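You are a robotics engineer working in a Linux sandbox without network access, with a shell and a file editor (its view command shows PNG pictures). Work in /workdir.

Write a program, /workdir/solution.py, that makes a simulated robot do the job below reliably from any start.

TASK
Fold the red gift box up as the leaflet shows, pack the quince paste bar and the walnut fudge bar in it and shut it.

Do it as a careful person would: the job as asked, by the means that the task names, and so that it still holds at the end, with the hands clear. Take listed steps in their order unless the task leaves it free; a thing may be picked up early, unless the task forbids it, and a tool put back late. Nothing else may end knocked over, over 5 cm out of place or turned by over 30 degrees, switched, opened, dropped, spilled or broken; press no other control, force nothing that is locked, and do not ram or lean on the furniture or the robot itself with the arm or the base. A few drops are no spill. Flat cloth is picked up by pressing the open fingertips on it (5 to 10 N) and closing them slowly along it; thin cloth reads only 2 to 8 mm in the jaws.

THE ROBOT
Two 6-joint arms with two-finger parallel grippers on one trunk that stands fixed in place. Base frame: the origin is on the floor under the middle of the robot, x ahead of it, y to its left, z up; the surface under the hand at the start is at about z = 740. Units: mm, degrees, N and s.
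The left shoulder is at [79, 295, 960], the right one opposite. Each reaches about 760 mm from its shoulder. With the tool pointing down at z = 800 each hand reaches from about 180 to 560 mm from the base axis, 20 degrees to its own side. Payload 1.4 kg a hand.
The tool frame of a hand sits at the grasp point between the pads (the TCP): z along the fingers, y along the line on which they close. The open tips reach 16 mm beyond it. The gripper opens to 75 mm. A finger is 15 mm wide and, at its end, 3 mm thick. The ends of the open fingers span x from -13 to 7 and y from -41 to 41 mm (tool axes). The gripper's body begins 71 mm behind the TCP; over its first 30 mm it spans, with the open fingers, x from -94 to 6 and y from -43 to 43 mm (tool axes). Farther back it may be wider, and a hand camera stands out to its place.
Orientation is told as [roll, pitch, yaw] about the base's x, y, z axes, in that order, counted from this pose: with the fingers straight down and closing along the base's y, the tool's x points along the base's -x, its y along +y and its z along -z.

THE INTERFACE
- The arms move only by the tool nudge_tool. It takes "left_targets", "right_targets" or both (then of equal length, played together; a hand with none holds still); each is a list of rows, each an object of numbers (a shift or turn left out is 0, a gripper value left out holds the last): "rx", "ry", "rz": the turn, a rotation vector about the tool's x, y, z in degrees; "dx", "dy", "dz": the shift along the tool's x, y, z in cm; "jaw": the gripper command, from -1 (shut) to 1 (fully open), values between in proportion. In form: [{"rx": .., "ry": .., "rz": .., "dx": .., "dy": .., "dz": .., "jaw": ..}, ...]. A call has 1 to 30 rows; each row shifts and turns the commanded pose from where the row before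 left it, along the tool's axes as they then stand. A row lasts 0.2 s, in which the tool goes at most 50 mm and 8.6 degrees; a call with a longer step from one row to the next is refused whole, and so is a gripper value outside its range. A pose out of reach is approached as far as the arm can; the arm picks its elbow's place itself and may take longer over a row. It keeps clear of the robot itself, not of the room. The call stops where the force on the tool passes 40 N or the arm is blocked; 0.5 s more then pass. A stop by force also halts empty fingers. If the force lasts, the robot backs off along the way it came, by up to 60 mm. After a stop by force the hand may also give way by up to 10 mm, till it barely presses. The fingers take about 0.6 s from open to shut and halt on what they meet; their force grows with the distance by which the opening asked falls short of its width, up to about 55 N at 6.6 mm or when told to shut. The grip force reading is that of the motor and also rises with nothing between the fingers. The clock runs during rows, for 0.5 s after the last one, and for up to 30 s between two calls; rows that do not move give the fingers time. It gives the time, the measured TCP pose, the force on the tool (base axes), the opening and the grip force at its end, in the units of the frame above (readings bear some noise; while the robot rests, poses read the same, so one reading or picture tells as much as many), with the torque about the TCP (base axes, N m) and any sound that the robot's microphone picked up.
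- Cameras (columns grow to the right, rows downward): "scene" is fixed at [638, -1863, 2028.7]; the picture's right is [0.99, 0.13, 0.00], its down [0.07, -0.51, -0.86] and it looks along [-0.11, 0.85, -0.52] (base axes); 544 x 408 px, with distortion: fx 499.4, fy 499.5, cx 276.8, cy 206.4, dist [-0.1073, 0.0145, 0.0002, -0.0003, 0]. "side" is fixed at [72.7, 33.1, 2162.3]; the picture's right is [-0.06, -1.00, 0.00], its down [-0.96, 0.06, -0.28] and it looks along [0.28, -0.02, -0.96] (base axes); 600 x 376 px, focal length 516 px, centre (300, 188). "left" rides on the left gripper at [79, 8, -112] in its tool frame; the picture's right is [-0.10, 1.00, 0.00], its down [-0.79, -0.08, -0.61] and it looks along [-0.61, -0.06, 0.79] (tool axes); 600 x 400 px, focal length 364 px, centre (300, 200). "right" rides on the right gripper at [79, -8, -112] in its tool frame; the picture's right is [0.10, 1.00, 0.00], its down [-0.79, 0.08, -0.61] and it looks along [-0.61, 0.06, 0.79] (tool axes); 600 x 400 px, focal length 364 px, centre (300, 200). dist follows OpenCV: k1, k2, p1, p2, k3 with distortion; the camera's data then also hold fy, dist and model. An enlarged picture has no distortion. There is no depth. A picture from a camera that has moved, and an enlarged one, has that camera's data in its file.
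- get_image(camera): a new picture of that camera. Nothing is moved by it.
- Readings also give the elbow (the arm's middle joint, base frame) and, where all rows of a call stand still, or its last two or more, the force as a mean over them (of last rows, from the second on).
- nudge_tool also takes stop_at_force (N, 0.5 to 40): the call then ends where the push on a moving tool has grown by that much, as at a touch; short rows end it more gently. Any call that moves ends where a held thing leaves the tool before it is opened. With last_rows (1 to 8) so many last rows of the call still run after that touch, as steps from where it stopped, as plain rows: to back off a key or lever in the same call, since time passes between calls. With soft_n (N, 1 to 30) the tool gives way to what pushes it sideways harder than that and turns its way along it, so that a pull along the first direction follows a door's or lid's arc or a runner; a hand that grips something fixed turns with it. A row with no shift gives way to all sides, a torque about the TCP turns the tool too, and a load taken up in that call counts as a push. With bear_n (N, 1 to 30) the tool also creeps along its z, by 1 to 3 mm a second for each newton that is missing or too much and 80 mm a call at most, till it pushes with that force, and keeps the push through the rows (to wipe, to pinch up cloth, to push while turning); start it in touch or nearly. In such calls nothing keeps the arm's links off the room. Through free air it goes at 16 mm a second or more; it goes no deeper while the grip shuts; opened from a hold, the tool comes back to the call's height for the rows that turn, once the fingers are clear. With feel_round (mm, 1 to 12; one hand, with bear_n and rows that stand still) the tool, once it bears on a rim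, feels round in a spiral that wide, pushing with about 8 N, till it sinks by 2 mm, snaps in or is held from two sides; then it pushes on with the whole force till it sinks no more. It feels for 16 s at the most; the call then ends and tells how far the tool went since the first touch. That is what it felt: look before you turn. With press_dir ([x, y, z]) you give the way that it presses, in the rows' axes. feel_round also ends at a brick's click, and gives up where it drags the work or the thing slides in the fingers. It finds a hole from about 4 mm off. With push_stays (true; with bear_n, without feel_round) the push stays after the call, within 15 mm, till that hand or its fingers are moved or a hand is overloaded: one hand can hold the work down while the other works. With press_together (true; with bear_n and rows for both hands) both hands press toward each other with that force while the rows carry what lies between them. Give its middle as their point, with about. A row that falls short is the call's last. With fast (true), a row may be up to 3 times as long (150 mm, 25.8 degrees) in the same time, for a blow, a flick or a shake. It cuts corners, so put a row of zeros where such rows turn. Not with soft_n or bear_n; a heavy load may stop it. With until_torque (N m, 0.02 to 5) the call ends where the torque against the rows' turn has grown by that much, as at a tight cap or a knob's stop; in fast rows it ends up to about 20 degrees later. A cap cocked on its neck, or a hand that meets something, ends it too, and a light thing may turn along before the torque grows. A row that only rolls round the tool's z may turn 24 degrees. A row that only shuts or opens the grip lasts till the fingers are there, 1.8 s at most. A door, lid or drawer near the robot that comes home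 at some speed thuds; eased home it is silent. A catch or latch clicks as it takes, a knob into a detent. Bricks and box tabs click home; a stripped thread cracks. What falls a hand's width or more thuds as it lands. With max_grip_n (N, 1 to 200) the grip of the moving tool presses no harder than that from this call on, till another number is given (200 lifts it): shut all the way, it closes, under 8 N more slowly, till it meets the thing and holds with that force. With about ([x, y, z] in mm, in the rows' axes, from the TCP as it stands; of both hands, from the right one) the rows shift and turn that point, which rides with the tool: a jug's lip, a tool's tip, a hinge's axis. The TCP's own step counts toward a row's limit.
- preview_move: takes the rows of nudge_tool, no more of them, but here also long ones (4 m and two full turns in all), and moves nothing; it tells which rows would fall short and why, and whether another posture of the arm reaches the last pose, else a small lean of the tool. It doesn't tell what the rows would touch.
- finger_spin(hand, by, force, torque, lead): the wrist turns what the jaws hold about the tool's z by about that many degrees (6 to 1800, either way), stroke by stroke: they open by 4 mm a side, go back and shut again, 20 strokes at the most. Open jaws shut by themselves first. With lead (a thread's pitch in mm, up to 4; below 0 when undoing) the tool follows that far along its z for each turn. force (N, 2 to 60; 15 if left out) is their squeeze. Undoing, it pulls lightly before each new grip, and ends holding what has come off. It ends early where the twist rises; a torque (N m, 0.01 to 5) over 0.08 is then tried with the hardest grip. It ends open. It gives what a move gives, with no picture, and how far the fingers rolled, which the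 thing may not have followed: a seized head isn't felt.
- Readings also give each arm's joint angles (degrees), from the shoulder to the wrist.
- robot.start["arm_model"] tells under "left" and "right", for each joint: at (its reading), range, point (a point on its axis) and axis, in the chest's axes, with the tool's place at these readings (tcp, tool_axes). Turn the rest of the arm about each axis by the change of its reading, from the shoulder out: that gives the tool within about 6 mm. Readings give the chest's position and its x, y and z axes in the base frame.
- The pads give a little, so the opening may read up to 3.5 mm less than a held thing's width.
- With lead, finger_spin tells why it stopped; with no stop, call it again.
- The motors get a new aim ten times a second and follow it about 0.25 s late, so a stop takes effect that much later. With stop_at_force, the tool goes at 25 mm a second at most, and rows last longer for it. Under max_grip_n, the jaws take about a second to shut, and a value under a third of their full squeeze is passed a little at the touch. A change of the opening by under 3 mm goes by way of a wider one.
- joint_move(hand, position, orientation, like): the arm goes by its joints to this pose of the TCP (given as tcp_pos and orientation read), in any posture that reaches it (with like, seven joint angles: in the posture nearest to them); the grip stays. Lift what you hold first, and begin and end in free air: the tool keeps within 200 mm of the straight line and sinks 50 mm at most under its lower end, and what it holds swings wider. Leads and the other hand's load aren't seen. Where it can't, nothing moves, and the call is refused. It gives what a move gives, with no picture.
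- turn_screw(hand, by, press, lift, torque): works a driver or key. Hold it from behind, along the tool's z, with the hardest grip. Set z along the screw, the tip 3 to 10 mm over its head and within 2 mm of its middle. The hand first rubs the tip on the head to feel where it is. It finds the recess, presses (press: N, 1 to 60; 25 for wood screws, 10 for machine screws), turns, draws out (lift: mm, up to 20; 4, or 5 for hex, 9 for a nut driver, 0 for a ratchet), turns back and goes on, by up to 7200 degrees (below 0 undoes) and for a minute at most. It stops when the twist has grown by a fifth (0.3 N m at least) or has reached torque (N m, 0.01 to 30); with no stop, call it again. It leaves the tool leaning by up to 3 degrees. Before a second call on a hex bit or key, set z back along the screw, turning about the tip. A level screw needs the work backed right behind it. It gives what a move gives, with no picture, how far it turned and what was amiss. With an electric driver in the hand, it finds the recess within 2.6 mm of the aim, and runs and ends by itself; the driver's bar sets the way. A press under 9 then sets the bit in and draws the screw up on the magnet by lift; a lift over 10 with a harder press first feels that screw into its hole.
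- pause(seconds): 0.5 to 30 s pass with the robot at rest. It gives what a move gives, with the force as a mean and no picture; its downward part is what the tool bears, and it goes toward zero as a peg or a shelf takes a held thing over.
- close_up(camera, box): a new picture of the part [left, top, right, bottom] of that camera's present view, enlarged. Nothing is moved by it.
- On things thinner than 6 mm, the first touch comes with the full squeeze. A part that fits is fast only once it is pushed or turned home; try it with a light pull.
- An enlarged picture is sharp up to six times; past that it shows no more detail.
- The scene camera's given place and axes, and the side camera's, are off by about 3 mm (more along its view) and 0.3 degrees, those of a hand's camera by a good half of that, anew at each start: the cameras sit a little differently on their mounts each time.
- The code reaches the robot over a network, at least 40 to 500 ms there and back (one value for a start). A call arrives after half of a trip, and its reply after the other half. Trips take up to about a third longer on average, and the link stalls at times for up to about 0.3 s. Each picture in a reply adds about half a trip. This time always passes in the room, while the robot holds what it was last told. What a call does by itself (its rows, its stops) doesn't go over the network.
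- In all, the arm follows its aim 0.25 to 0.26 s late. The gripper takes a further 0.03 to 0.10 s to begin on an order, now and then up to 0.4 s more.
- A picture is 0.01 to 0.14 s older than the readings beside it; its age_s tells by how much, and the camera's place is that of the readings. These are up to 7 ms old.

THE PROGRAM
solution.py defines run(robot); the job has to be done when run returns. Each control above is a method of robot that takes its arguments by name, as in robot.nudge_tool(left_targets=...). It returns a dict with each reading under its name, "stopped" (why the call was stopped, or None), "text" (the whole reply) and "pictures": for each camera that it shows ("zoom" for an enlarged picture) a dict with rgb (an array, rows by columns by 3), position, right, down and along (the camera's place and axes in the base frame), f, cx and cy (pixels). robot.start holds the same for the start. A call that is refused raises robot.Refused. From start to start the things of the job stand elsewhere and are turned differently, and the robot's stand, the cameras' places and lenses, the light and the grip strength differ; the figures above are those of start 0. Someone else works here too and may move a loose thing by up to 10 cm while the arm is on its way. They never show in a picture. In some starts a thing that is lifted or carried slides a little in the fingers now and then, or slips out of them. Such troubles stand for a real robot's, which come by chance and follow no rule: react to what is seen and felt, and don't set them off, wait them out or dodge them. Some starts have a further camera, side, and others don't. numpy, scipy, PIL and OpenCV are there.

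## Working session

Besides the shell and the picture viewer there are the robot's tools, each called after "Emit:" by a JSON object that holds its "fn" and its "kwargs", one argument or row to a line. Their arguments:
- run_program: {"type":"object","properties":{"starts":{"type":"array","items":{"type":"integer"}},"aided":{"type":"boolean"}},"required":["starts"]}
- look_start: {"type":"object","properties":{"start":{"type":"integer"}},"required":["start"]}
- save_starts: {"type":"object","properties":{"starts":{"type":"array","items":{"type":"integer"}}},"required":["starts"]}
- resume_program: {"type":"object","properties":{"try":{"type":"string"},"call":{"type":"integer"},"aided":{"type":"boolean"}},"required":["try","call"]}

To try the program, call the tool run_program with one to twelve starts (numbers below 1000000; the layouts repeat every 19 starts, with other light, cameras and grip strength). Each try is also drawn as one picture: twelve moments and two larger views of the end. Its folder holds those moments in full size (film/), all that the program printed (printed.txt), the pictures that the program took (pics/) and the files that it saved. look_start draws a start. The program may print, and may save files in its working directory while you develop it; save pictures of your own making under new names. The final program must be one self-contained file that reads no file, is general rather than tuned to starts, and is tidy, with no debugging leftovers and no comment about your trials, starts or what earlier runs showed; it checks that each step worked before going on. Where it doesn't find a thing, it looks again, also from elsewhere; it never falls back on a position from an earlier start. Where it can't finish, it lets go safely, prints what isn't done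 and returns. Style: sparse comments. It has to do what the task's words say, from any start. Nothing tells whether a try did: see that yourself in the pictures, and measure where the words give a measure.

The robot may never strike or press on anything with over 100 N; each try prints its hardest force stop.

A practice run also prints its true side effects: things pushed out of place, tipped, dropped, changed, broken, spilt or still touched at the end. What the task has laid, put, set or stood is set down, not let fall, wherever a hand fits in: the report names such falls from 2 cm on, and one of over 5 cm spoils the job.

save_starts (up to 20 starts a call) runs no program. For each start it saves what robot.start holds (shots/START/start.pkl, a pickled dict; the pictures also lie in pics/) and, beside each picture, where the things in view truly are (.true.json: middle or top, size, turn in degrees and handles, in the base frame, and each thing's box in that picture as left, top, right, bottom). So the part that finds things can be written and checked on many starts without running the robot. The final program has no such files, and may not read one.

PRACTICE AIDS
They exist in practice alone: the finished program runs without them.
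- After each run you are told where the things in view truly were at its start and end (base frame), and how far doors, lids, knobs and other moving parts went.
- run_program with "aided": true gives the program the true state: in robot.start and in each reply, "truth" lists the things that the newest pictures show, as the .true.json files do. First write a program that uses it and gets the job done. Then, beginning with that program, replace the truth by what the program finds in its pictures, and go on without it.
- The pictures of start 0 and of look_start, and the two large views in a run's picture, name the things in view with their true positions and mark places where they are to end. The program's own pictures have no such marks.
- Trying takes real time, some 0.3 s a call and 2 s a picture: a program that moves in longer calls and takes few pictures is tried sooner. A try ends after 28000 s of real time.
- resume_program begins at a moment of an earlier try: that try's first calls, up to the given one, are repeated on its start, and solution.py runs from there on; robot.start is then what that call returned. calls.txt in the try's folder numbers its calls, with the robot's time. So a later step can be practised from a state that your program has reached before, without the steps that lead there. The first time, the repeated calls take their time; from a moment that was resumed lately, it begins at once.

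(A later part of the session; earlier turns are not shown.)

```bash
cd /workdir; cat dev/job3.py; cat dev/exp.py dev/log.py
```

```text
    # The bars

    def grip_for(self, arm, bar):
        """A grip across the bar's width that the arm can take, or None."""
        for off, pitch, flip in product((0, 15, -15), (15, 25, 6, 35, 0, -7, -14), (0, 180)):
            step = Step(bar.at(0, 0, GRIP_HEIGHT), hand(bar['yaw'] + flip + off, pitch), jaw=1, tip=(0, 0, 16.5))
            if arm.comfort([step, step.but(60 * UP), backed(step)]) > 4:
                return step

    def coax(self, arm, name):
        """Turns a bar that lies badly for the fingers by pushing on one of its corners."""
        bar, ways = self.bars[name], []
        for u, v in product((-1, 1), (-1, 1)):
            way = [Step(p, hand(np.degrees(np.arctan2(*(arm.chain.points[0] - p)[1::-1])), np.clip((arm.distance(p) - 430) / 4.5, 0, 50)), jaw=-1)
                   for across, w in ((58, 60), (58, 7), (-10, 7), (10, 70)) for p in [bar.at(32 * u, across * v, w)]]
            after = Box(*bar.at(0, -20 * v)[:2], bar['yaw'] - 50 * u * v)
            if arm.comfort(way) > 3:
                ways.append((self.grip_for(arm, after) is None, abs(arm.distance(after.t) - 400), way, after))
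        if not ways:
            raise Failed('the %s is out of reach' % name)
        *_, way, self.bars[name] = min(ways, key=lambda option: option[:2])
        self.rig.swing({arm: way[0]})
        self.rig.move({arm: way[1:]}, 50)
        self.note('coaxed', arm)

    def pick(self, name):
        """Takes a bar across its width, once it has kept its place under the hand. Returns the arm and its grip."""
        for close in 5 * [True] + 3 * [False]:
            bar = self.bars[name]
            arm, other = self.arms[::1 if bar['y'] > 0 else -1]
            if abs(bar['y']) < 150:
                self.rig.swing({other: other.parked()})
            grip = self.grip_for(arm, bar)
            self.rig.swing({arm: backed(grip) if grip and close else arm.eye_on(bar.t, 300)}, rest=2)
            if self.see_bar(arm, name) > 70:
                continue
            bar, grip = self.bars[name], self.grip_for(arm, self.bars[name])
            if not grip:
                self.coax(arm, name)
                continue
            if np.linalg.norm(logm(arm.step().R.T @ grip.R)) > 0.5:
                self.rig.swing({arm: backed(grip)})
            self.rig.move({arm: [grip.but(43 * UP), grip.but(25 * UP)]})
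            self.rig.settle([arm], 2, 1)
            self.note('over bar', arm)
            if not close or self.see_bar(arm, name) < 20:
                grip = grip.but(self.bars[name].t - bar.t)
                self.rig.move({arm: [grip.but(20 * UP), grip.but(5 * UP), grip.but(speed=25)]}, 50, trimmed=True)
                self.rig.move({arm: [grip.but(jaw=-1)]}, rest=8, trimmed=True, max_grip_n=25)
                self.note('gripped', arm)
                if not self.holds(arm):
                    raise Failed('the %s is not in the fingers' % name)
                return arm, grip.but(jaw=-1)
            self.rig.move({arm: [arm.step().but(50 * UP)]})
        raise Failed('the %s cannot be taken' % name)

    @staticmethod
    def holds(arm):
        return 45 < arm.width < 58

    def carry(self, arm, name, steps, speed=120, **options):
        self.rig.move({arm: steps}, speed, **options)
        if not self.holds(arm):
            self.bars[name] = self.bars[name].but(x=arm.point()[0], y=arm.point()[1])
            raise Failed('the %s has slipped from the fingers' % name)

    @contextmanager
    def carrying(self, arm, name, grip):
        """If something goes wrong on the way, the bar is put back where it came from."""
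        try:
            yield
        except Failed:
            if self.holds(arm):
                here = arm.step()
                self.carry(arm, name, [here.but((TABLE + 115 - here.at[2]) * UP)])
                self.carry(arm, name, arm.level_way(grip.but(108 * UP)))
                self.set_down(arm, grip)
            raise

    def set_down(self, arm, put):
        self.rig.move({arm: [put.but(12 * UP), put.but(speed=30)]}, rest=2)
        self.note('down', arm)
        free = put.but(jaw=1)
        self.rig.move({arm: [free, free, free.but(15 * UP, speed=40), backed(free)]}, rest=2, max_grip_n=200)

    def is_packed(self, level):
        return count_bars(self.views, self.box) > level

    def pack(self, name, level):
        """The hand leans to the front, so that its wrist passes the open lid."""
        self.bring_back()
        arm, grip = self.pick(name)
        with self.carrying(arm, name, grip):
            W, _, other = self.side_frame(-arm.sign)
            lean, depth = np.clip(13 + 0.6 * self.slope(), 8, 16), CARD + GRIP_HEIGHT + 6 + 19 * level

            def over(height, out=0):
                v = (65 - min(height, 65)) * np.tan(np.radians(lean)) + 1 - out / 10
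                return W((v, 88.3 - out, height), hand(270, pitch_of(grip), lean), tip=grip.tip)
            low = 48 if -W.local(grip.at)[1] > 130 else 115
            self.carry(arm, name, [grip.but(30 * UP, speed=80), grip.but((low - GRIP_HEIGHT) * UP)])
            self.carry(arm, name, arm.level_way(over(65, 240).but((low - 65) * UP)), 150)
            self.carry(arm, name, [over(112, 190), over(112), over(90)])
            self.rig.settle([arm], 2, 1)
            self.note('over box', arm)
            if abs(grip.at[1]) >= 150:
                self.glance(other)
            self.carry(arm, name, [over(65), over(depth + 12), over(depth).but(speed=30)], 70, rest=2, trimmed=True)
            self.note('down', arm)
            if np.linalg.norm(arm.point() - over(depth).at) > 16:
                raise Failed('the %s does not go in' % name)
        self.rig.move({arm: [over(depth).but(jaw=opening(58))]}, rest=2, trimmed=True, max_grip_n=200)
        self.bars[name] = self.box
        self.rig.move({arm: [over(depth + 15).but(speed=40), over(65), over(112), over(150, 150).but(W.R @ vec(-25, 0, 0))]}, trimmed=True)
        self.note('packed', arm)

    # The lid

    def on_tuck(self, side, slope, lean, width=0, push=(0, 0, 0), back=0):
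        """The pinch on the tuck, whose crease lies `slope` degrees ahead of upright; the hand leans to the front."""
        W = self.side_frame(side)[0]
        a, b = np.radians([slope, lean])
        step = W((57 - 105 * np.sin(a) - 17 * np.sin(b), 63, 66 + 105 * np.cos(a) + 17 * np.cos(b)), hand(270, 40, lean),
                 push, opening(width), END)
        return step.but(-back * step.R[:, 2])

    def slope(self):
        return self.box['back'] + self.box['lid'] - 90

    def hold_lid(self, side):
        self.bring_back()
        arm, slope = self.side_frame(side)[1], self.slope()
        lean = max(8, slope + self.box['tuck'])
        self.rig.swing({arm: self.on_tuck(side, slope, lean + 6, 70, back=75)})
        self.rig.move({arm: [self.on_tuck(side, slope, lean, 70), self.on_tuck(side, slope, lean)]}, rest=3)
        self.note('tuck gripped', arm)
        if not 1 < arm.width < 6:
            raise Failed('the tuck is not in the fingers')
        self.rig.move({arm: [self.on_tuck(side, -7, 6, 0, (0, 0, -9))]}, 40)
        self.expect(back=87, lid=-4)
        self.note('lid held', arm)

    def release_lid(self, side, slope, lean):
        arm = self.side_frame(side)[1]
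        self.rig.move({arm: [self.on_tuck(side, slope, lean)]}, 60)
        self.rig.move({arm: [self.on_tuck(side, slope, lean, 25)]}, rest=2)
        self.rig.move({arm: [self.on_tuck(side, slope, lean, 25, back=75)]})
        self.note('lid free', arm)

    def fold_wing(self, side):
        """One hand holds the lid by its tuck while the other gathers the wing against the lid."""
        self.hold_lid(-side)
        W, arm, other = self.side_frame(side)
        name, held = 'wing' + letter(side), other.step()
        E, t = self.box.panels['lid']
        F = W.moved(W.local(E @ vec(side * 76.6, 184, CARD / 2) + t))

        def around(angle, width, force=0.0, radius=45, speed=None):
            c, s = cos_sin(angle)
            R = hand(102 - angle / 26, -45, min(0, (angle - 120) / 8))
            return F(vec(1.3 * c - radius * s, -1.3 * s - radius * c, 0), R, force * vec(-c, s, 0), opening(width),
                     (7, -width / 2 - (3 if angle < 90 else 0), 16.5), speed)
        self.rig.swing({arm: around(0, 0, radius=100).but(F.R @ vec(-40, 0, 40))})
        self.rig.move({arm: [around(-12, 0, radius=90), around(-22, 0, radius=50)]}, 120)
        self.note('behind', arm)
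        for part in (((-8, 40, 1), (8, 75, 2.5), (30, 75, 3.5), (55, 75, 3.5), (80, 75, 3.5), (100, 75, 3.5)), ((120, 66, 3.5), (140, 44, 2), (155, 22, 0))):
            steps = [around(*step) for step in part]
            self.rig.move({arm: steps, other: [held.but(push=held.push - 0.7 * step.push) for step in steps]}, 40)
            self.note('wing %d' % part[-1][0], arm)
        self.rig.pause(5)
        self.note('held', arm, other)
        self.rig.move({arm: [around(150, 50), around(125, 72), around(95, 75), around(60, 75, radius=70, speed=80),
                             around(60, 0, radius=130, speed=120)]}, 40)
        self.release_lid(-side, -7, 8)
        self.expect(**{name: 91})

    def bend_tuck(self, side=-1):
        self.hold_lid(side)
        arm = self.side_frame(side)[1]
        self.rig.move({arm: [self.on_tuck(side, slope, lean, 0, (1.5, 0, -6)) for slope, lean in ((-12, 25), (-16, 50), (-19, 70), (-20, 88))]}, 100)
        self.note('tuck', arm)
        self.rig.pause(4)
        self.release_lid(side, -2, 58)
        self.expect(tuck=58)

    def shut(self, side=-1):
        """Sets the fingers astride the lid and the tuck, carries the tuck in behind the front wall and presses the lid home."""
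        if self.slope() < 62:
            if self.box['tuck'] < 40:
                return self.bend_tuck()
            self.bring_back()
        W, arm, other = self.side_frame(side)
        first, bent = self.slope(), self.box['tuck']

        def section(slope):
            """The tuck's crease, the way from there down the lid, and the lid's outward normal."""
            c, s = cos_sin(slope)
            return vec(np.interp(slope, (0, 25), (61, 54)) - 105.1 * s, 80, 66 + 105.1 * c), vec(s, 0, -c), vec(c, 0, s)

        def rear(at, lean, width, push):
            return W(at, hand(270, 40, lean), push, opening(width), (7, -width / 2, 16.5))

        def astride(slope, tuck, radius, down=0.0, force=0.0):
            lean = np.interp(slope, (-6, 4, 14, 28, 45, 58, 67), (8, 1, 2, 14, 28, 39, 44))
            crease, _, normal = section(slope)
            _, along, out = section(slope + tuck)
            across = section(lean)[2]
            front = crease - radius * along + CARD / 2 * out
            width = ((crease - front) @ normal + CARD / 2) / (normal @ across) + np.clip((130 - slope - tuck) * 0.7, 0, 24)
            return rear(front + width * across, lean, width, -down * UP - force * normal)

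        def on_lid(slope, lean, force, width=75):
            crease, along, normal = section(slope)
            return rear(crease + 30 * along + CARD / 2 * normal, lean, width, -force * normal)

        def check_tuck(slope, least):
            view = self.rig.look(other)
            fit = follow_box([view], self.box.but(back=88, lid=slope + 2, tuck=least + 15), ['lid', 'tuck'])
            self.keep('tuck', [view], ['lid', 'tuck']); self.seen(fit, ['lid', 'tuck'])
            if fit.share > 0.5 and fit.box['tuck'] < least:
                raise Failed('the tuck has slipped')
        if first < 62:
            start = astride(first, bent - 3, 46)
            gather = [astride(min(first + ahead, max(first, 45)), max(bent, tuck), radius, down) for ahead, tuck, radius, down in (
                (0, 0, 46, 0), (3, 70, 45, 0.5), (8, 82, 44, 1), (11, 98, 42, 2), (16, 114, 39, 4), (21, 122, 38, 4))]
            self.rig.swing({arm: start.but(W.R @ vec(-20, -40, 50))})
            self.rig.move({arm: [start.but(25 * UP, speed=120)] + gather[:4]}, 60)
            self.note('astride', arm)
            self.rig.move({arm: gather[4:]}, 60)
            self.note('gathered', arm)
            check_tuck(min(first + 21, max(first, 45)), 100)
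            self.rig.move({arm: [astride(slope, 122, 38, down, force) for slope, down, force in (
                (28, 2, 1.5), (45, 1.5, 2.5), (58, 1.5, 3), (67, 1.5, 3)) if slope > min(first + 21, max(first, 45))]}, 80)
            self.note('in', arm)
            self.rig.move({arm: [on_lid(68, 24, 3, 44), on_lid(70, 10, 3, 58), on_lid(78, 8, 4)]}, 80)
            self.note('open', arm)
            check_tuck(78, 88)
        else:
            self.rig.swing({arm: on_lid(first, 8, 0).but(60 * UP)})
            self.rig.move({arm: [on_lid(first, 8, 2)]}, 50)
        home = on_lid(90, 8, 10)
        self.rig.move({arm: [home.but(push=home.push + W.R @ vec(-2, 0, 0))]}, 14)
        self.note('close', arm)
        self.rig.pause(12)
        self.note('held', arm)
        self.rig.move({arm: [home.but(push=-3 * UP), home.but(15 * UP, push=(0, 0, 0), speed=12), home.but(70 * UP, push=(0, 0, 0))]})
        self.note('off', arm)
        self.expect(back=89, lid=88, tuck=90)


np.set_printoptions(precision=1,suppress=True,linewidth=170)
SHORT={'front wall':'front','back wall':'back','lid':'lid','tuck flap':'tuck'}
for _s,_n in (('left','L'),('right','R')):
    for _a,_b in (('front ear','fear'),('back ear','bear'),('lid wing','wing'),('outer wall','outer'),('wall top','top'),('inner wall','inner')): SHORT[_s+' '+_a]=_b+_n
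def truth(r):
    out={}
    for t in r.get('truth',[]):
        if t['name']=='red gift box': out['box']=(t['centre'],t['yaw'],t['tilt'])
        elif 'now' in t: out[SHORT[t['name'][13:]]]=t['now']
        elif 'bar' in t['name']: out[t['name']]=(t['centre'],t['yaw'])
    return out
def run(robot):
    robot=Logged(robot)
    try: go(robot)
    except Failed as e: print('== NOT DONE',e)
    finally:
        robot.save(); _pk.dump(SEEN,open('seen.pkl','wb'))
DRY=False; SEEN=[]
def dbg(a,q,m): b=a.balls(q); return f' miss {m:.0f} q {np.degrees(q).round()} low {(b[:,2]-b[:,3]).min()-TABLE:.0f}'
def lean_note(a,step,lean): print('== lean',a.name,lean,step.at.round())
def _freeze(v):
    if isinstance(v,Box): return ('Box',type(v).__name__,v.state)
    if isinstance(v,dict): return {k:_freeze(x) for k,x in v.items()}
    return v
def _thaw(v):
    if isinstance(v,tuple) and v and isinstance(v[0],str) and v[0]=='Box': return globals()[v[1]](**v[2])
    if isinstance(v,dict): return {k:_thaw(x) for k,x in v.items()}
    return v
class X(Job):
    """experiment helper"""
    def __init__(s,robot):
        s.robot=robot; s.T={}; s.live=set(); s.fresh=set()
        if STATE:
            import base64,zlib
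            d=_pk.loads(zlib.decompress(base64.b64decode(STATE))); now=robot.start
            for c in d['start']['pictures'].values(): c['rgb']=np.zeros((8,8,3),'u1')
            robot.start=d['start']; Job.__init__(s,robot); s.T=d['T']; robot.n=d['n']; s.__dict__.update(_thaw(d['extra']))
            for a in s.rig.arms:
                a.rest_at(d[a.name]['aim']); a.__dict__.update(d[a.name])
            s.upd(now)
            if s.box is None: s.box=s.real
        else: Job.__init__(s,robot); s.upd(robot.start)
        s.L,s.R=s.arms; globals()['JOB']=s; robot.hook=s.upd
    def mark(s,name):
        extra=_freeze({k:v for k,v in s.__dict__.items() if k not in('robot','rig','arms','L','R','T','live','views')})
        st={k:v for k,v in s.robot.start.items() if k not in('truth','pictures','text')}
        st['pictures']={c:{k:v for k,v in p.items() if k!='rgb'} for c,p in s.robot.start['pictures'].items()}
        d=dict(start=st,T=s.T,n=s.robot.n,extra=extra,**{a.name:{k:getattr(a,k) for k in('cal','side','jaw','aim','sent','q','want','trim','push','tip','width')} for a in s.rig.arms})
        _pk.dump(d,open(f'mark_{name}.pkl','wb')); print('MARK',name,s.robot.n,'t',s.rig.last.get('time_s'),'real',round(_time.time()-s.robot.t0))
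    def stages(s):
        L=Job.stages(s)
        return [t for t in L if t[0] not in s.past]
    def prepare(s):
        if STATE:
            if not s.pinned and s.box['outerR']>80: s.see(LID)
            return
        if not DRY:
            Job.prepare(s); print('cal',s.box.state,s.T.get('box'),[a.cal.round(1).tolist() for a in s.rig.arms]); print({n:(b.t,round(b['yaw']),round(b['shade'],2),s.T.get(n)) for n,b in s.bars.items()}); return
        s.box=s.real
        for n in BARS: s.bars[n]=Box(*s.T[n][0][:2],s.T[n][1]) if n in s.T else None
        for a in s.arms: s.rig.jump(a,vec(330,a.sign*300,930),DOWN)
        for a in s.arms:
            for *w,d in SURVEY:
                try: s.rig.swing({a:survey_step(a,s.box.at(0,20),w,d)})
                except Failed as e: print('== survey',a.name,w,e)
            s.rig.swing({a:a.parked()})
        n=len(list(s.sweep()))
        if n<10: print('== sweep',n)
        s.set_places()
    def achieve(s,task,done,act,creases):
        s.mark(task.replace('the ','').replace(' ','_')); Job.achieve(s,task,done,act,creases); s.past=s.past+[task]
    past=[]; inside=0
    def seen(s,fit,names):
        b=fit.box; T=s.T; d=''
        if 'box' in T: d='d %.0f %.0f %.1f'%(b['x']-T['box'][0][0],b['y']-T['box'][0][1],wrapped(b['yaw']-T['box'][1]))
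        print('see',s.robot.n,'sh %.2f/%d'%(fit.share,fit.close),'at %.0f %.0f %.0f'%(b['x'],b['y'],b['yaw']),d,' '.join(f"{n}={b[n]:.0f}"+(f"({b[n]-T[n]:+.0f})" if n in s.fresh else '') for n in names))
    def eyes(s,az):
        s.fresh=set(); V=Job.eyes(s,az); s.keep('box',V,s.names); return V
    def glanced(s,fit,box,score):
        s.keep('glance',fit.views,()); print('glance',s.robot.n,'%.0f'%remaining(box,s.box),'gain %.0f of %.0f'%(score-fit.score(s.box,False),score))
    def glance(s,*arms):
        if not DRY: Job.glance(s,*arms)
    def is_packed(s,level):
        if DRY: return s.bars[BARS[level]] is not None and s.bars[BARS[level]]['front']>60
        return Job.is_packed(s,level)
    def upd(s,r):
        t=truth(r); s.T.update(t)
        if t: s.prev=s.live; s.live=set(t); s.fresh=getattr(s,'fresh',set())|s.live
    def note(s,tag,*arms):
        for a in arms: s.st(a,tag)
    def keep(s,kind,views,names):
        if not DRY: SEEN.append(dict(kind=kind,n=s.robot.n,names=names,box=s.box.state if s.box else None,bars=_freeze(s.bars),T=dict(s.T),fresh=set(s.fresh),pinned=s.pinned,
            hands={a.name:(*a.pose(),a.width,a.q) for a in s.arms},cal={a.name:a.cal for a in s.arms},views=[dict(rgb=v.rgb,f=v.f,c=v.c,p=v.p,R=v.R,arm=v.arm.name,q=v.q,side=v.side) for v in views]))
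    def see(s,names):
        s.names=names
        if DRY: s.eyes(120)
        else: Job.see(s,names)
    def see_bar(s,arm,name):
        if DRY: return 0
        look=s.rig.look
        def spy(a): v=look(a); s.keep('bar',[v],name); return v
        s.rig.look=spy
        try: d=Job.see_bar(s,arm,name)
        finally: del s.rig.look
        b=s.bars[name]; print('bar',s.robot.n,name[:6],'moved %.0f at %.0f %.0f %.0f'%(d,b['x'],b['y'],b['yaw']),s.T.get(name)); return d
    @property
    def real(s):
        c,y,_=s.T['box']; return Box(c[0],c[1],y,**{k:v for k,v in s.T.items() if k in PANELS})
    def mv(s,a,steps,speed=120,tag=None,**k):
        s.rig.move({a:steps},speed,**k)
        if tag is not None: s.st(a,tag)
    def st(s,a,tag=''):
        b=s.real if 'box' in s.T else s.box; tip=b.local(a.point()); g=a.step(); w=np.degrees(logm(g.R@a.pose()[1].T))@b.R
        snd=[l for l in s.rig.last.get('text','').split('\n') if 'heard' in l]
        i=lambda v:'(%d %d %d)'%tuple(np.round(v))
        print(tag,a.name[0],s.robot.n,'tip',i(tip),'err',i(b.local(g.at)-tip),'F',i(a.force@b.R),'w%.1f'%a.width,'|',s.state(),*snd)
    def state(s):
        if 'box' not in s.T: return ''
        return ' '.join(f'{k}={v:.{int(abs(v)<3)}f}' for k,v in s.T.items() if k in PANELS and abs(v)>0.45 and k in s.live)+' box %d,%d,%d %d %d'%(*s.T['box'][0],*s.T['box'][1:])
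import pickle as _pk, time as _time
class Logged:
    """dev only: records every call and reply"""
    def __init__(s, robot):
        s._r=robot; s.start=robot.start; s.Refused=robot.Refused; s.log=[('start',{},robot.start)]; s.t0=_time.time(); s.n=0; s.hook=lambda r:0
    def __getattr__(s,name):
        f=getattr(s._r,name)
        def g(**k):
            s.n+=1
            r=f(**k); s.log.append((name,k,{a:b for a,b in r.items() if a!='pictures'})); s.hook(r); return r
        return g
    def save(s):
        _pk.dump(s.log,open('log.pkl','wb')); print('real time',round(_time.time()-s.t0,1),'calls',s.n)
```

```bash
cd /workdir; cat dev/arm.py dev/plan.py
```

```text
PLAY = np.radians([0.2, 0.0, 0.0, 0.12, 0.18, 0.18])
LAG = vec(0.1, 0.1, 0.1, 0.6, 0.6, 0.6)
STIFF = vec(80, 80, 80, 40, 10, 10) * 1000
TIP = vec(0, 0, 16)
UP = vec(0, 0, 1)
MIDDLE = vec(400, 0, TABLE)
HAND = np.array([(x, y, -82, 12) for x in (-83, -44, -5) for y in (-32, 0, 32)]
                + [(-44.5, 0, z, 31) for z in (-105, -135, -170)]
                + [(79, 0, -112, 20), (40, 0, -118, 9), (5, 0, -124, 9)], float)


FINGER = np.array([(x, y, z) for z, back, thick in ((16.5, -7, 3), (-25, -40, 18), (-52, -90, 32), (-75, -94, 32))
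                   for x in (7, back) for y in (0, thick)], float)
BODY = np.array(list(product((-94, 12), (-60, 60), (-64, -110))), float)
BALL = np.array([unit(d) for d in product((-1, 0, 1), repeat=3) if any(d)])


class Failed(Exception):
    pass


class Step:
    """A pose of a hand, told by a working point on it (`tip`, tool axes), and the force to exert there."""

    def __init__(self, at, R, push=(0, 0, 0), jaw=None, tip=TIP, speed=None):
        self.at, self.R, self.push, self.jaw, self.tip, self.speed = at, R, vec(*push), jaw, vec(*tip), speed
        self.p = at - R @ self.tip

    def but(self, shift=(0, 0, 0), **changes):
        same = dict(at=self.at + shift, R=self.R, push=self.push, jaw=self.jaw, tip=self.tip, speed=self.speed)
        return Step(**{**same, **changes})


def hand(camera, pitch=0.0, roll=0.0):
    """Fingers down with the camera at that azimuth; the body then leans to the tool's y (roll) and x (pitch)."""
    return turn((0, 0, 1), camera - 180) @ DOWN @ turn((1, 0, 0), roll) @ turn((0, 1, 0), -pitch)


class Frame:
    """Axes that lie in the box's plane. They may be mirrored, so that one routine serves both sides."""

    def __init__(self, box, first=(1, 0), second=(0, 1), origin=(0, 0)):
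        self.R, self.t = box.R @ np.c_[(*first, 0), (*second, 0), UP], box.at(*origin)
        self.flip = vec(1, round(np.linalg.det(self.R)), 1)

    def moved(self, origin, axis=(0, 0, 1), angle=0.0):
        new = copy(self)
        new.R, new.t = self.R @ turn(axis, angle), self.at(*origin)
        return new

    def at(self, *xyz):
        return self.R @ vec(*xyz) + self.t

    def local(self, p):
        return (p - self.t) @ self.R

    def __call__(self, at, R, push=(0, 0, 0), jaw=None, tip=TIP, speed=None):
        return Step(self.at(*at), self.R @ R * self.flip, self.R @ vec(*push), jaw, self.flip * tip, speed)

    def under(self, x, radius, angle, R, inward=0.0, normal=0.0, **more):
        """A step on the outside of a panel that is raised by `angle` about the first axis."""
        c, s = np.cos(np.radians(angle)), np.sin(np.radians(angle))
        out, n = vec(0, -c, s), vec(0, s, c)
        return self(vec(x, 0, CARD / 2) + radius * out - CARD / 2 * n, R, normal * n - inward * out, **more)


class Arm:
    """One arm: its calibration, and the command that leads it through the joints' friction."""

    def __init__(self, name, start):
        self.name, self.sign = name, 1 if name == 'left' else -1
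        self.chain = Chain(start['arm_model'][name], vec(*start['chest position']))
        self.cal = np.zeros(18)
        self.band = np.radians([0.25, 1.15, 1.1, 1.2, 0.9, 0.8])
        self.jaw = 1.0
        self.read(start)
        self.sent = p, R = self.chain.fk(self.q)[:2]
        self.rest_at(self.q)
        view = View(start['pictures'][name])
        self.mount = R.T @ (view.p - p), R.T @ view.R

    def rest_at(self, q):
        self.aim, self.want, self.side, self.trim = q, q, np.zeros(6), np.zeros(6)
        self.push, self.tip = np.zeros(3), TIP

    def read(self, reply):
        n = self.name
        q = np.radians(np.array(reply[n + '_joint angles'])[REAL])
        self.q = self.chain.ik(vec(*reply[n + '_tcp_pos']), from_rpy(reply[n + '_orientation']), q, False)[0]
        self.force = vec(*reply[n + '_wrist_force'])
        self.width = reply[n + '_width']

    def true(self, q, side=0.0, cal=None):
        cal = self.cal if cal is None else cal
        p, R = self.chain.fk(q + np.radians(cal[:6]) - PLAY * side)[:2]
        E = expm(np.radians(cal[9:12]))
        return E @ (p - MIDDLE) + MIDDLE + cal[6:9], E @ R

    def pose(self):
        return self.true(self.q, self.side)

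    def point(self):
        p, R = self.pose()
        return p + R @ self.tip

    def step(self):
        """Where the arm is meant to be now."""
        p, R = self.true(self.aim)
        return Step(p + R @ self.tip, R, self.push, self.jaw, self.tip)

    def jacobian(self):
        _, R, J, _ = self.chain.fk(self.aim)
        return np.vstack([J[:3] + np.cross(J[3:].T, R @ self.tip).T, J[3:]])

    def camera(self, q, side=0.0, cal=None):
        cal = self.cal if cal is None else cal
        p, R = self.true(q, side, cal)
        return p + R @ (self.mount[0] + cal[12:15]), R @ self.mount[1] @ expm(np.radians(cal[15:]))

    def parked(self):
        return Step(vec(330, 320 * self.sign, 980), hand(180, 25))

    def peer(self, at, distance, azimuth, pitch):
        """The pose from which the camera sees `at` between the open fingers."""
        R = hand(azimuth, pitch)
        ray = R @ self.mount[1] @ unit((0, -0.16, 1))
        return Step(at - distance * ray - R @ self.mount[0], R, jaw=1, tip=(0, 0, 0))

    def eye_on(self, at, distance):
        """The same with a straight wrist, from the side of the shoulder."""
        x, y, _ = self.chain.points[0] - at
        return self.peer(at, distance, np.degrees(np.arctan2(y, x)), np.clip((self.distance(at) - 400) / 9, -8, 30))

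    def joints(self, p, R, near):
        E, off = expm(np.radians(self.cal[9:12])), np.radians(self.cal[:6])
        q = self.chain.ik(E.T @ (p - MIDDLE - self.cal[6:9]) + MIDDLE, E.T @ R, near + off, False)
        return q[0] - off, q[1]

    def solve(self, p, R):
        """Joints for a true pose, elbow up, whatever the present posture."""
        q = self.joints(p, R, np.radians([25, 30, 95, 45, 90, 0]))[0]
        q[5] = (q[5] + np.pi) % (2 * np.pi) - np.pi
        return self.joints(p, R, q)

    def distance(self, p):
        return np.linalg.norm((p - self.chain.points[0])[:2])

    def easy(self, p):
        """The orientation with a straight wrist at p, leaning outward only as far as the reach demands."""
        x, y, _ = self.chain.points[0] - p
        return hand(np.degrees(np.arctan2(y, x)), np.clip((self.distance(p) - 450) * 0.27, 0, 35))

    def balls(self, q):
        """Spheres (x, y, z, radius) round the hand without its fingertips, its camera and the forearm."""
        p, R = self.true(q)
        points = self.chain.fk(q)[3]
        points = points + (p + R @ vec(-44.5, 0, -131) - points[5])
        out = [np.c_[p + HAND[:, :3] @ R.T, HAND[:, 3]], np.r_[points[4], 42], np.r_[points[3], 42]]
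        out += [np.r_[points[3] + (points[2] - points[3]) * s, 40] for s in (0.2, 0.4, 0.6, 0.8, 1)]
        return np.vstack(out)

    def solids(self):
        """The hand and the forearm as they stand now, in convex parts."""
        p, R = self.pose()
        parts = [(FINGER + (0, self.width / 2, 0)) * (1, s, 1) for s in (1, -1)] + [BODY]
        return [p + part @ R.T for part in parts] + [ball[:3] + (ball[3] + 5) * BALL for ball in self.balls(self.q)]

    def room(self, q):
        return np.degrees(np.minimum(q - self.chain.lo, self.chain.hi - q).min())

    def fits(self, q, margin=0):
        """Whether these joints keep within their limits, the elbow bent and the arm off the table and the robot's platform."""
        x, _, z, radius = self.balls(q).T
        to_trunk = np.hypot(np.maximum(x - 180, 0), np.maximum(np.abs(z - 865) - 40, 0))
        return self.room(q) >= 0 and q[2] > 0.45 and (z - radius).min() >= TABLE and (to_trunk - radius).min() >= margin

    def reach(self, step, near=None):
        """Joints for a step. Where they don't fit, the hand leans a little to or from the shoulder."""
        axis = np.cross(step.at - self.chain.points[0], UP)
        for lean in sorted(range(-8, 15, 2), key=abs):
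            R = turn(axis, lean) @ step.R
            p = step.at - R @ step.tip
            q, miss = self.solve(p, R) if near is None else self.joints(p, R, near)
            if miss < 1 and self.fits(q):
                if lean: lean_note(self, step, lean)
                return q
        raise Failed('the %s hand cannot reach %s' % (self.name, step.at.round()) + dbg(self, q, miss))

    def level_way(self, goal):
        """Steps along the straight line in the joints' space, but all at the goal's height."""
        end = self.reach(goal)
        poses = [self.true(self.aim + (end - self.aim) * s) for s in np.linspace(0, 1, 6)[1:]]
        return [Step(vec(*(p + R @ goal.tip)[:2], goal.at[2]), R, tip=goal.tip) for p, R in poses]

    def comfort(self, steps):
        """The least room, in degrees, that the joints keep to their limits at these steps."""
        return min(self.room(q) - 10 * miss - 90 * (not self.fits(q)) for step in steps for q, miss in [self.solve(step.p, step.R)])

    def command(self, q):
        """The next command, which takes the joints to q and bends their springs for the wanted push."""
        lead, self.aim = LAG * (q - self.aim), q
        want = q + self.trim
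        self.side, self.want = np.clip(self.side + (want - self.want) / np.radians(0.25), -1, 1), want
        bend = self.jacobian()[:3].T @ self.push / STIFF
        qc = np.clip(want + bend + (self.band + PLAY) * self.side + lead, self.chain.lo + 0.01, self.chain.hi - 0.01)
        return *self.chain.fk(qc)[:2], self.jaw

    def row(self, p, R, jaw):
        p0, R0 = self.sent
        d, w = R0.T @ (p - p0), logm(R0.T @ R)
        k = min(1, 48 / max(np.linalg.norm(d), 1e-9), 0.147 / max(np.linalg.norm(w), 1e-9))
        self.sent = p0 + R0 @ d * k, R0 @ expm(w * k)
        values = np.r_[d * k / 10, np.degrees(w * k), jaw]
        return dict(zip(('dx', 'dy', 'dz', 'rx', 'ry', 'rz', 'jaw'), map(float, values)))


class Rig:
    def __init__(self, robot):
        self.robot = robot
        self.left, self.right = Arm('left', robot.start), Arm('right', robot.start)
        self.arms = self.left, self.right
        self.last, self.heard = robot.start, ''

    def order(self, control, **arguments):
        try:
            reply = self.last = control(**arguments)
        except self.robot.Refused as why:
            self.stand()
            raise Failed(str(why))
        for arm in self.arms:
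            arm.read(reply)
        return reply

    def jump(self, arm, p, R):
        q = arm.joints(p, R, arm.q)[0]
        p, R = arm.chain.fk(q)[:2]
        self.order(self.robot.joint_move, hand=arm.name, position=p.tolist(), orientation=to_rpy(R).tolist())
        arm.sent = p, R
        arm.rest_at(q)

    def play(self, commands, **options):
        """Sends the commands. Card that gives way in the jaws stops a call, which is then taken up again."""
        while count := min(30, len(next(iter(commands.values())))):
            rows = {arm.name + '_targets': [arm.row(*c) for c in track[:count]] for arm, track in commands.items()}
            reply = self.order(self.robot.nudge_tool, **rows, **options)
            self.heard += ' '.join(re.findall('heard:.*', reply['text']))
            why = reply['stopped'] or ''
            if 'left the tool' in why:
                done = int(re.search(r'row (\d+)', why)[1])
                left = len(next(iter(commands.values()))) - done
                commands = {arm: (commands[arm][done - 1:] if arm in commands else [(*arm.sent, arm.jaw)] * (left + 1))
                            for arm in self.arms}
                commands = {arm: track[:1] + track for arm, track in commands.items()}
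                for arm in self.arms:
                    arm.sent = arm.chain.fk(arm.q)[:2]
            elif why or 'out of reach' in reply['text']:
                self.stand()
                raise Failed(why or re.search('.*out of reach.*', reply['text'])[0])
            else:
                commands = {arm: track[count:] for arm, track in commands.items()}

    def stand(self):
        for arm in self.arms:
            arm.sent = arm.chain.fk(arm.q)[:2]
            arm.rest_at(arm.q)

    def move(self, paths, speed=120.0, rest=1, trimmed=False, **options):
        """Leads each arm through its list of steps; the lists are played together."""
        now, tracks = {arm: (arm.step(), arm.aim) for arm in paths}, {arm: [] for arm in paths}
        for goals in zip(*paths.values()):
            n, legs = 1, []
            for arm, goal in zip(paths, goals):
                here, pace = now[arm][0], goal.speed or speed
                start, twist = here.p + here.R @ goal.tip, logm(here.R.T @ goal.R)
                goal = goal.but(jaw=here.jaw) if goal.jaw is None else goal
                legs.append((arm, here, goal, start, twist))
                n = max(n, np.linalg.norm(goal.at - start) / (0.2 * pace), np.linalg.norm(goal.push - here.push) / 5,
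                        np.degrees(np.linalg.norm(twist)) / min(6.5, 0.15 * pace), 1.5 * abs(goal.jaw - here.jaw))
            n = int(np.ceil(n - 0.05))
            for arm, here, goal, start, twist in legs:
                q = now[arm][1]
                for s in np.arange(1, n + 1) / n:
                    q = arm.reach(Step(start + (goal.at - start) * s, here.R @ expm(twist * s), tip=goal.tip), q)
                    jaw = here.jaw + (goal.jaw - here.jaw) * (s - 1 / n)
                    tracks[arm].append((q, here.push + (goal.push - here.push) * s, jaw, goal.tip))
                now[arm] = goal, q
        rows = {arm: [] for arm in paths}
        for arm, track in tracks.items():
            last, q = now[arm]
            for q, arm.push, arm.jaw, arm.tip in track + [(q, last.push, last.jaw, last.tip)] * rest:
                arm.trim = arm.trim * (1 if trimmed else 0.7)
                rows[arm].append(arm.command(q))
        self.play(rows, **options)

    def settle(self, arms, within=1.0, tries=2, loose=None, gain=0.9):
        """Trims the commands until the working points are where they are meant to be, except along `loose`."""
        for _ in range(tries):
            rows = {}
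            for arm in arms:
                goal = arm.step()
                e, w = goal.at - arm.point(), logm(goal.R @ arm.pose()[1].T)
                if loose is not None:
                    e = e - loose * (e @ loose)
                if np.linalg.norm(e) > within or np.linalg.norm(w) > 0.025 * within:
                    arm.trim = arm.trim + gain * np.linalg.solve(arm.jacobian(), np.r_[e, w])
                    rows[arm] = [arm.command(arm.aim) for _ in range(2)]
            if not rows:
                break
            self.play(rows)

    def swing(self, goals, speed=250.0, rest=1):
        """Takes the arms through free air to these steps, straight in the joints' space."""
        ends = {arm: arm.reach(goal) for arm, goal in goals.items()}
        n = 1
        for arm, q in ends.items():
            poses = [arm.true(arm.aim + (q - arm.aim) * s) for s in np.linspace(0, 1, 11)]
            for a, b in zip(poses, poses[1:]):
                n = max(n, 10 * np.linalg.norm(b[0] - a[0]) / (0.18 * speed), 10 * np.degrees(np.linalg.norm(logm(a[1].T @ b[1]))) / 7.5)
            arm.push, arm.trim, arm.tip = np.zeros(3), np.zeros(6), goals[arm].tip
            if goals[arm].jaw is not None:
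                arm.jaw = goals[arm].jaw
        steps = np.linspace(0, 1, int(np.ceil(n)) + 1)[1:].tolist() + [1] * rest
        self.play({arm: [arm.command(q0 + (q - q0) * s) for q0 in [arm.aim] for s in steps] for arm, q in ends.items()})

    def pause(self, seconds):
        self.order(self.robot.pause, seconds=seconds)

    def solids(self):
        return self.left.solids() + self.right.solids()

    def overview(self):
        return View(self.robot.get_image(camera='scene')['pictures']['scene'])

    def look(self, arm):
        view = View(self.robot.get_image(camera=arm.name)['pictures'][arm.name])
        R = view.R @ arm.mount[1].T
        view.arm, view.side = arm, arm.side.copy()
        view.q = arm.chain.ik(view.p - R @ arm.mount[0], R, arm.q, False)[0]
        view.p, view.R = arm.camera(view.q, view.side)
        view.cover(self.solids())
        return view


CAL_SPREAD = vec(3, 3, 3, 4, 3, 3, 12, 12, 12, 1, 1, 1, 1.7, 1.7, 1.7, 0.2, 0.2, 0.2)


def sight(view, box):
    """The camera's pose in the flat blank's frame, from the blank's outline; None if it isn't seen well."""
    fit = Fit([view], climb(lambda box: view.agreement(box, None, False), box, 16, 3, 0.5)[0])
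    fit.refine(dict(x=40, y=40, yaw=10), (25, 5), (40, 30, 20, 12, 8, 5, 3, 3))
    if fit.close >= 110 and fit.share > 0.7:
        return fit.box.local(view.p + fit.shifts[0, :3]), fit.box.R.T @ expm(np.radians(fit.shifts[0, 3:])) @ view.R


def calibrate(sights, box, spread=(30, 30, 3)):
    """Fits both arms' errors and the blank's place to the sights. Returns the blank and each sight's miss."""
    arms = list(dict.fromkeys(view.arm for view, _ in sights))

    def unpack(x):
        return (box.but(**{n: box[n] + d * s for n, d, s in zip(('x', 'y', 'yaw'), x, spread)}),
                dict(zip(arms, x[3:].reshape(-1, 18) * CAL_SPREAD)))

    def errors(x):
        model, cals = unpack(x)
        out = []
        for view, (p, R) in sights:
            p1, R1 = view.arm.camera(view.q, view.side, cals[view.arm])
            p2, R2 = model.at(*p), model.R @ R
            out.append(np.r_[p1 - p2 + (R1 - R2)[:, 2] * 160, np.degrees(logm(R1 @ R2.T)) * 4])
        return np.r_[np.ravel(out), 0.7 * x]

    fit = least_squares(errors, np.zeros(3 + 18 * len(arms)))
    box, cals = unpack(fit.x)
    for arm in arms:
        arm.cal = cals[arm]
    return box, np.linalg.norm(fit.fun[:6 * len(sights)].reshape(-1, 6), axis=1)


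SURVEY = [(65, 90, 35, 380), (15, 75, -70, 290), (50, 112, 70, 290), (55, 66, -60, 290), (15, 103, 0, 270), (52, 66, 45, 290)]


def survey_step(arm, at, wrist, distance):
    """A pose with the given wrist angles that has `at` near the middle of the picture, well off the table and the trunk."""
    def miss(q):
        p, R = arm.camera(np.r_[q, np.radians(wrist)])
        return p + R[:, 2] * distance - at - (ahead, 0, 0)
    for ahead, distance in sorted(product(range(0, 161, 40), range(distance, 450, 15)), key=sum):
        q = np.r_[least_squares(miss, np.radians([25, 20, 100])).x, np.radians(wrist)]
        p, R = arm.true(q)
        if p[2] > TABLE + 85 and p[0] > 215 and arm.camera(q)[0][0] > 110 and arm.fits(q, 25):
            return Step(p, R, jaw=1, tip=(0, 0, 0))
    raise Failed('no pose to look from')


# Nooks of the blank's outline in pairs; a fingertip in each cages the blank.
NOOKS = [((145, -65), (-145, 65)), ((145, -65), (-113, 127)), ((145, -65), (-87, 226)), ((113, 127), (-113, 127))]
OUTLINE = RIM[RIM_CUT][::3]


def wrapped(angle):
    return (angle + 180) % 360 - 180


def apart(a, b):
    return (np.linalg.norm(a[:, None, :3] - b[None, :, :3], axis=2) - a[:, None, 3] - b[None, :, 3]).min()


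def slid(box, goal, s):
    return box.but(x=box['x'] + (goal['x'] - box['x']) * s, y=box['y'] + (goal['y'] - box['y']) * s,
                   yaw=box['yaw'] + wrapped(goal['yaw'] - box['yaw']) * s)


def remaining(box, goal):
    return np.linalg.norm(box.t - goal.t) + 3 * abs(wrapped(box['yaw'] - goal['yaw']))


def plan_slide(arms, box, goal, near, far):
    """The nooks for the two arms, and the place nearest to the goal that they can bring the blank to."""
    pairs = [[(s * u, v) for u, v in pair[::k]] for pair in NOOKS for s in (1, -1) for k in (1, -1)]
    turn_by = wrapped(goal['yaw'] - box['yaw'])
    ends = [Box(goal['x'] + dx, goal['y'] + dy, box['yaw'] + turn_by * s)
            for s in (1, 0.85, 0.7, 0.55, 0.4, 0.2, 0) for dx in (0, -30, 30) for dy in (0, -40, 40, -80, 80)]
    for end in sorted(ends, key=lambda end: remaining(end, goal)):
        way = [slid(box, end, s) for s in np.linspace(0, 1, 7)]
        if max((OUTLINE @ b.R[0]).max() + b['x'] for b in way) > far:
            continue
        options = []
        for pair in pairs:
            spots = np.array([[b.at(*nook) for nook in pair] for b in way])
            reach = max(arm.distance(p) for row in spots for arm, p in zip(arms, row))
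            if spots[..., 0].min() > max(near, 265) and reach < 565 and (spots[:, 0, 1] - spots[:, 1, 1]).min() > 60:
                options.append((max(reach, 470) - 0.2 * np.linalg.norm(spots[0, 0] - spots[0, 1]), pair, spots))
        for _, pair, spots in sorted(options, key=lambda option: option[0]):
            if all(apart(*(arm.balls(arm.solve(step.p, step.R)[0]) for arm, p in zip(arms, row)
                           for step in [Step(p, arm.easy(p))])) > 20 for row in spots[::2]):
                return pair, end
    return None, None
```

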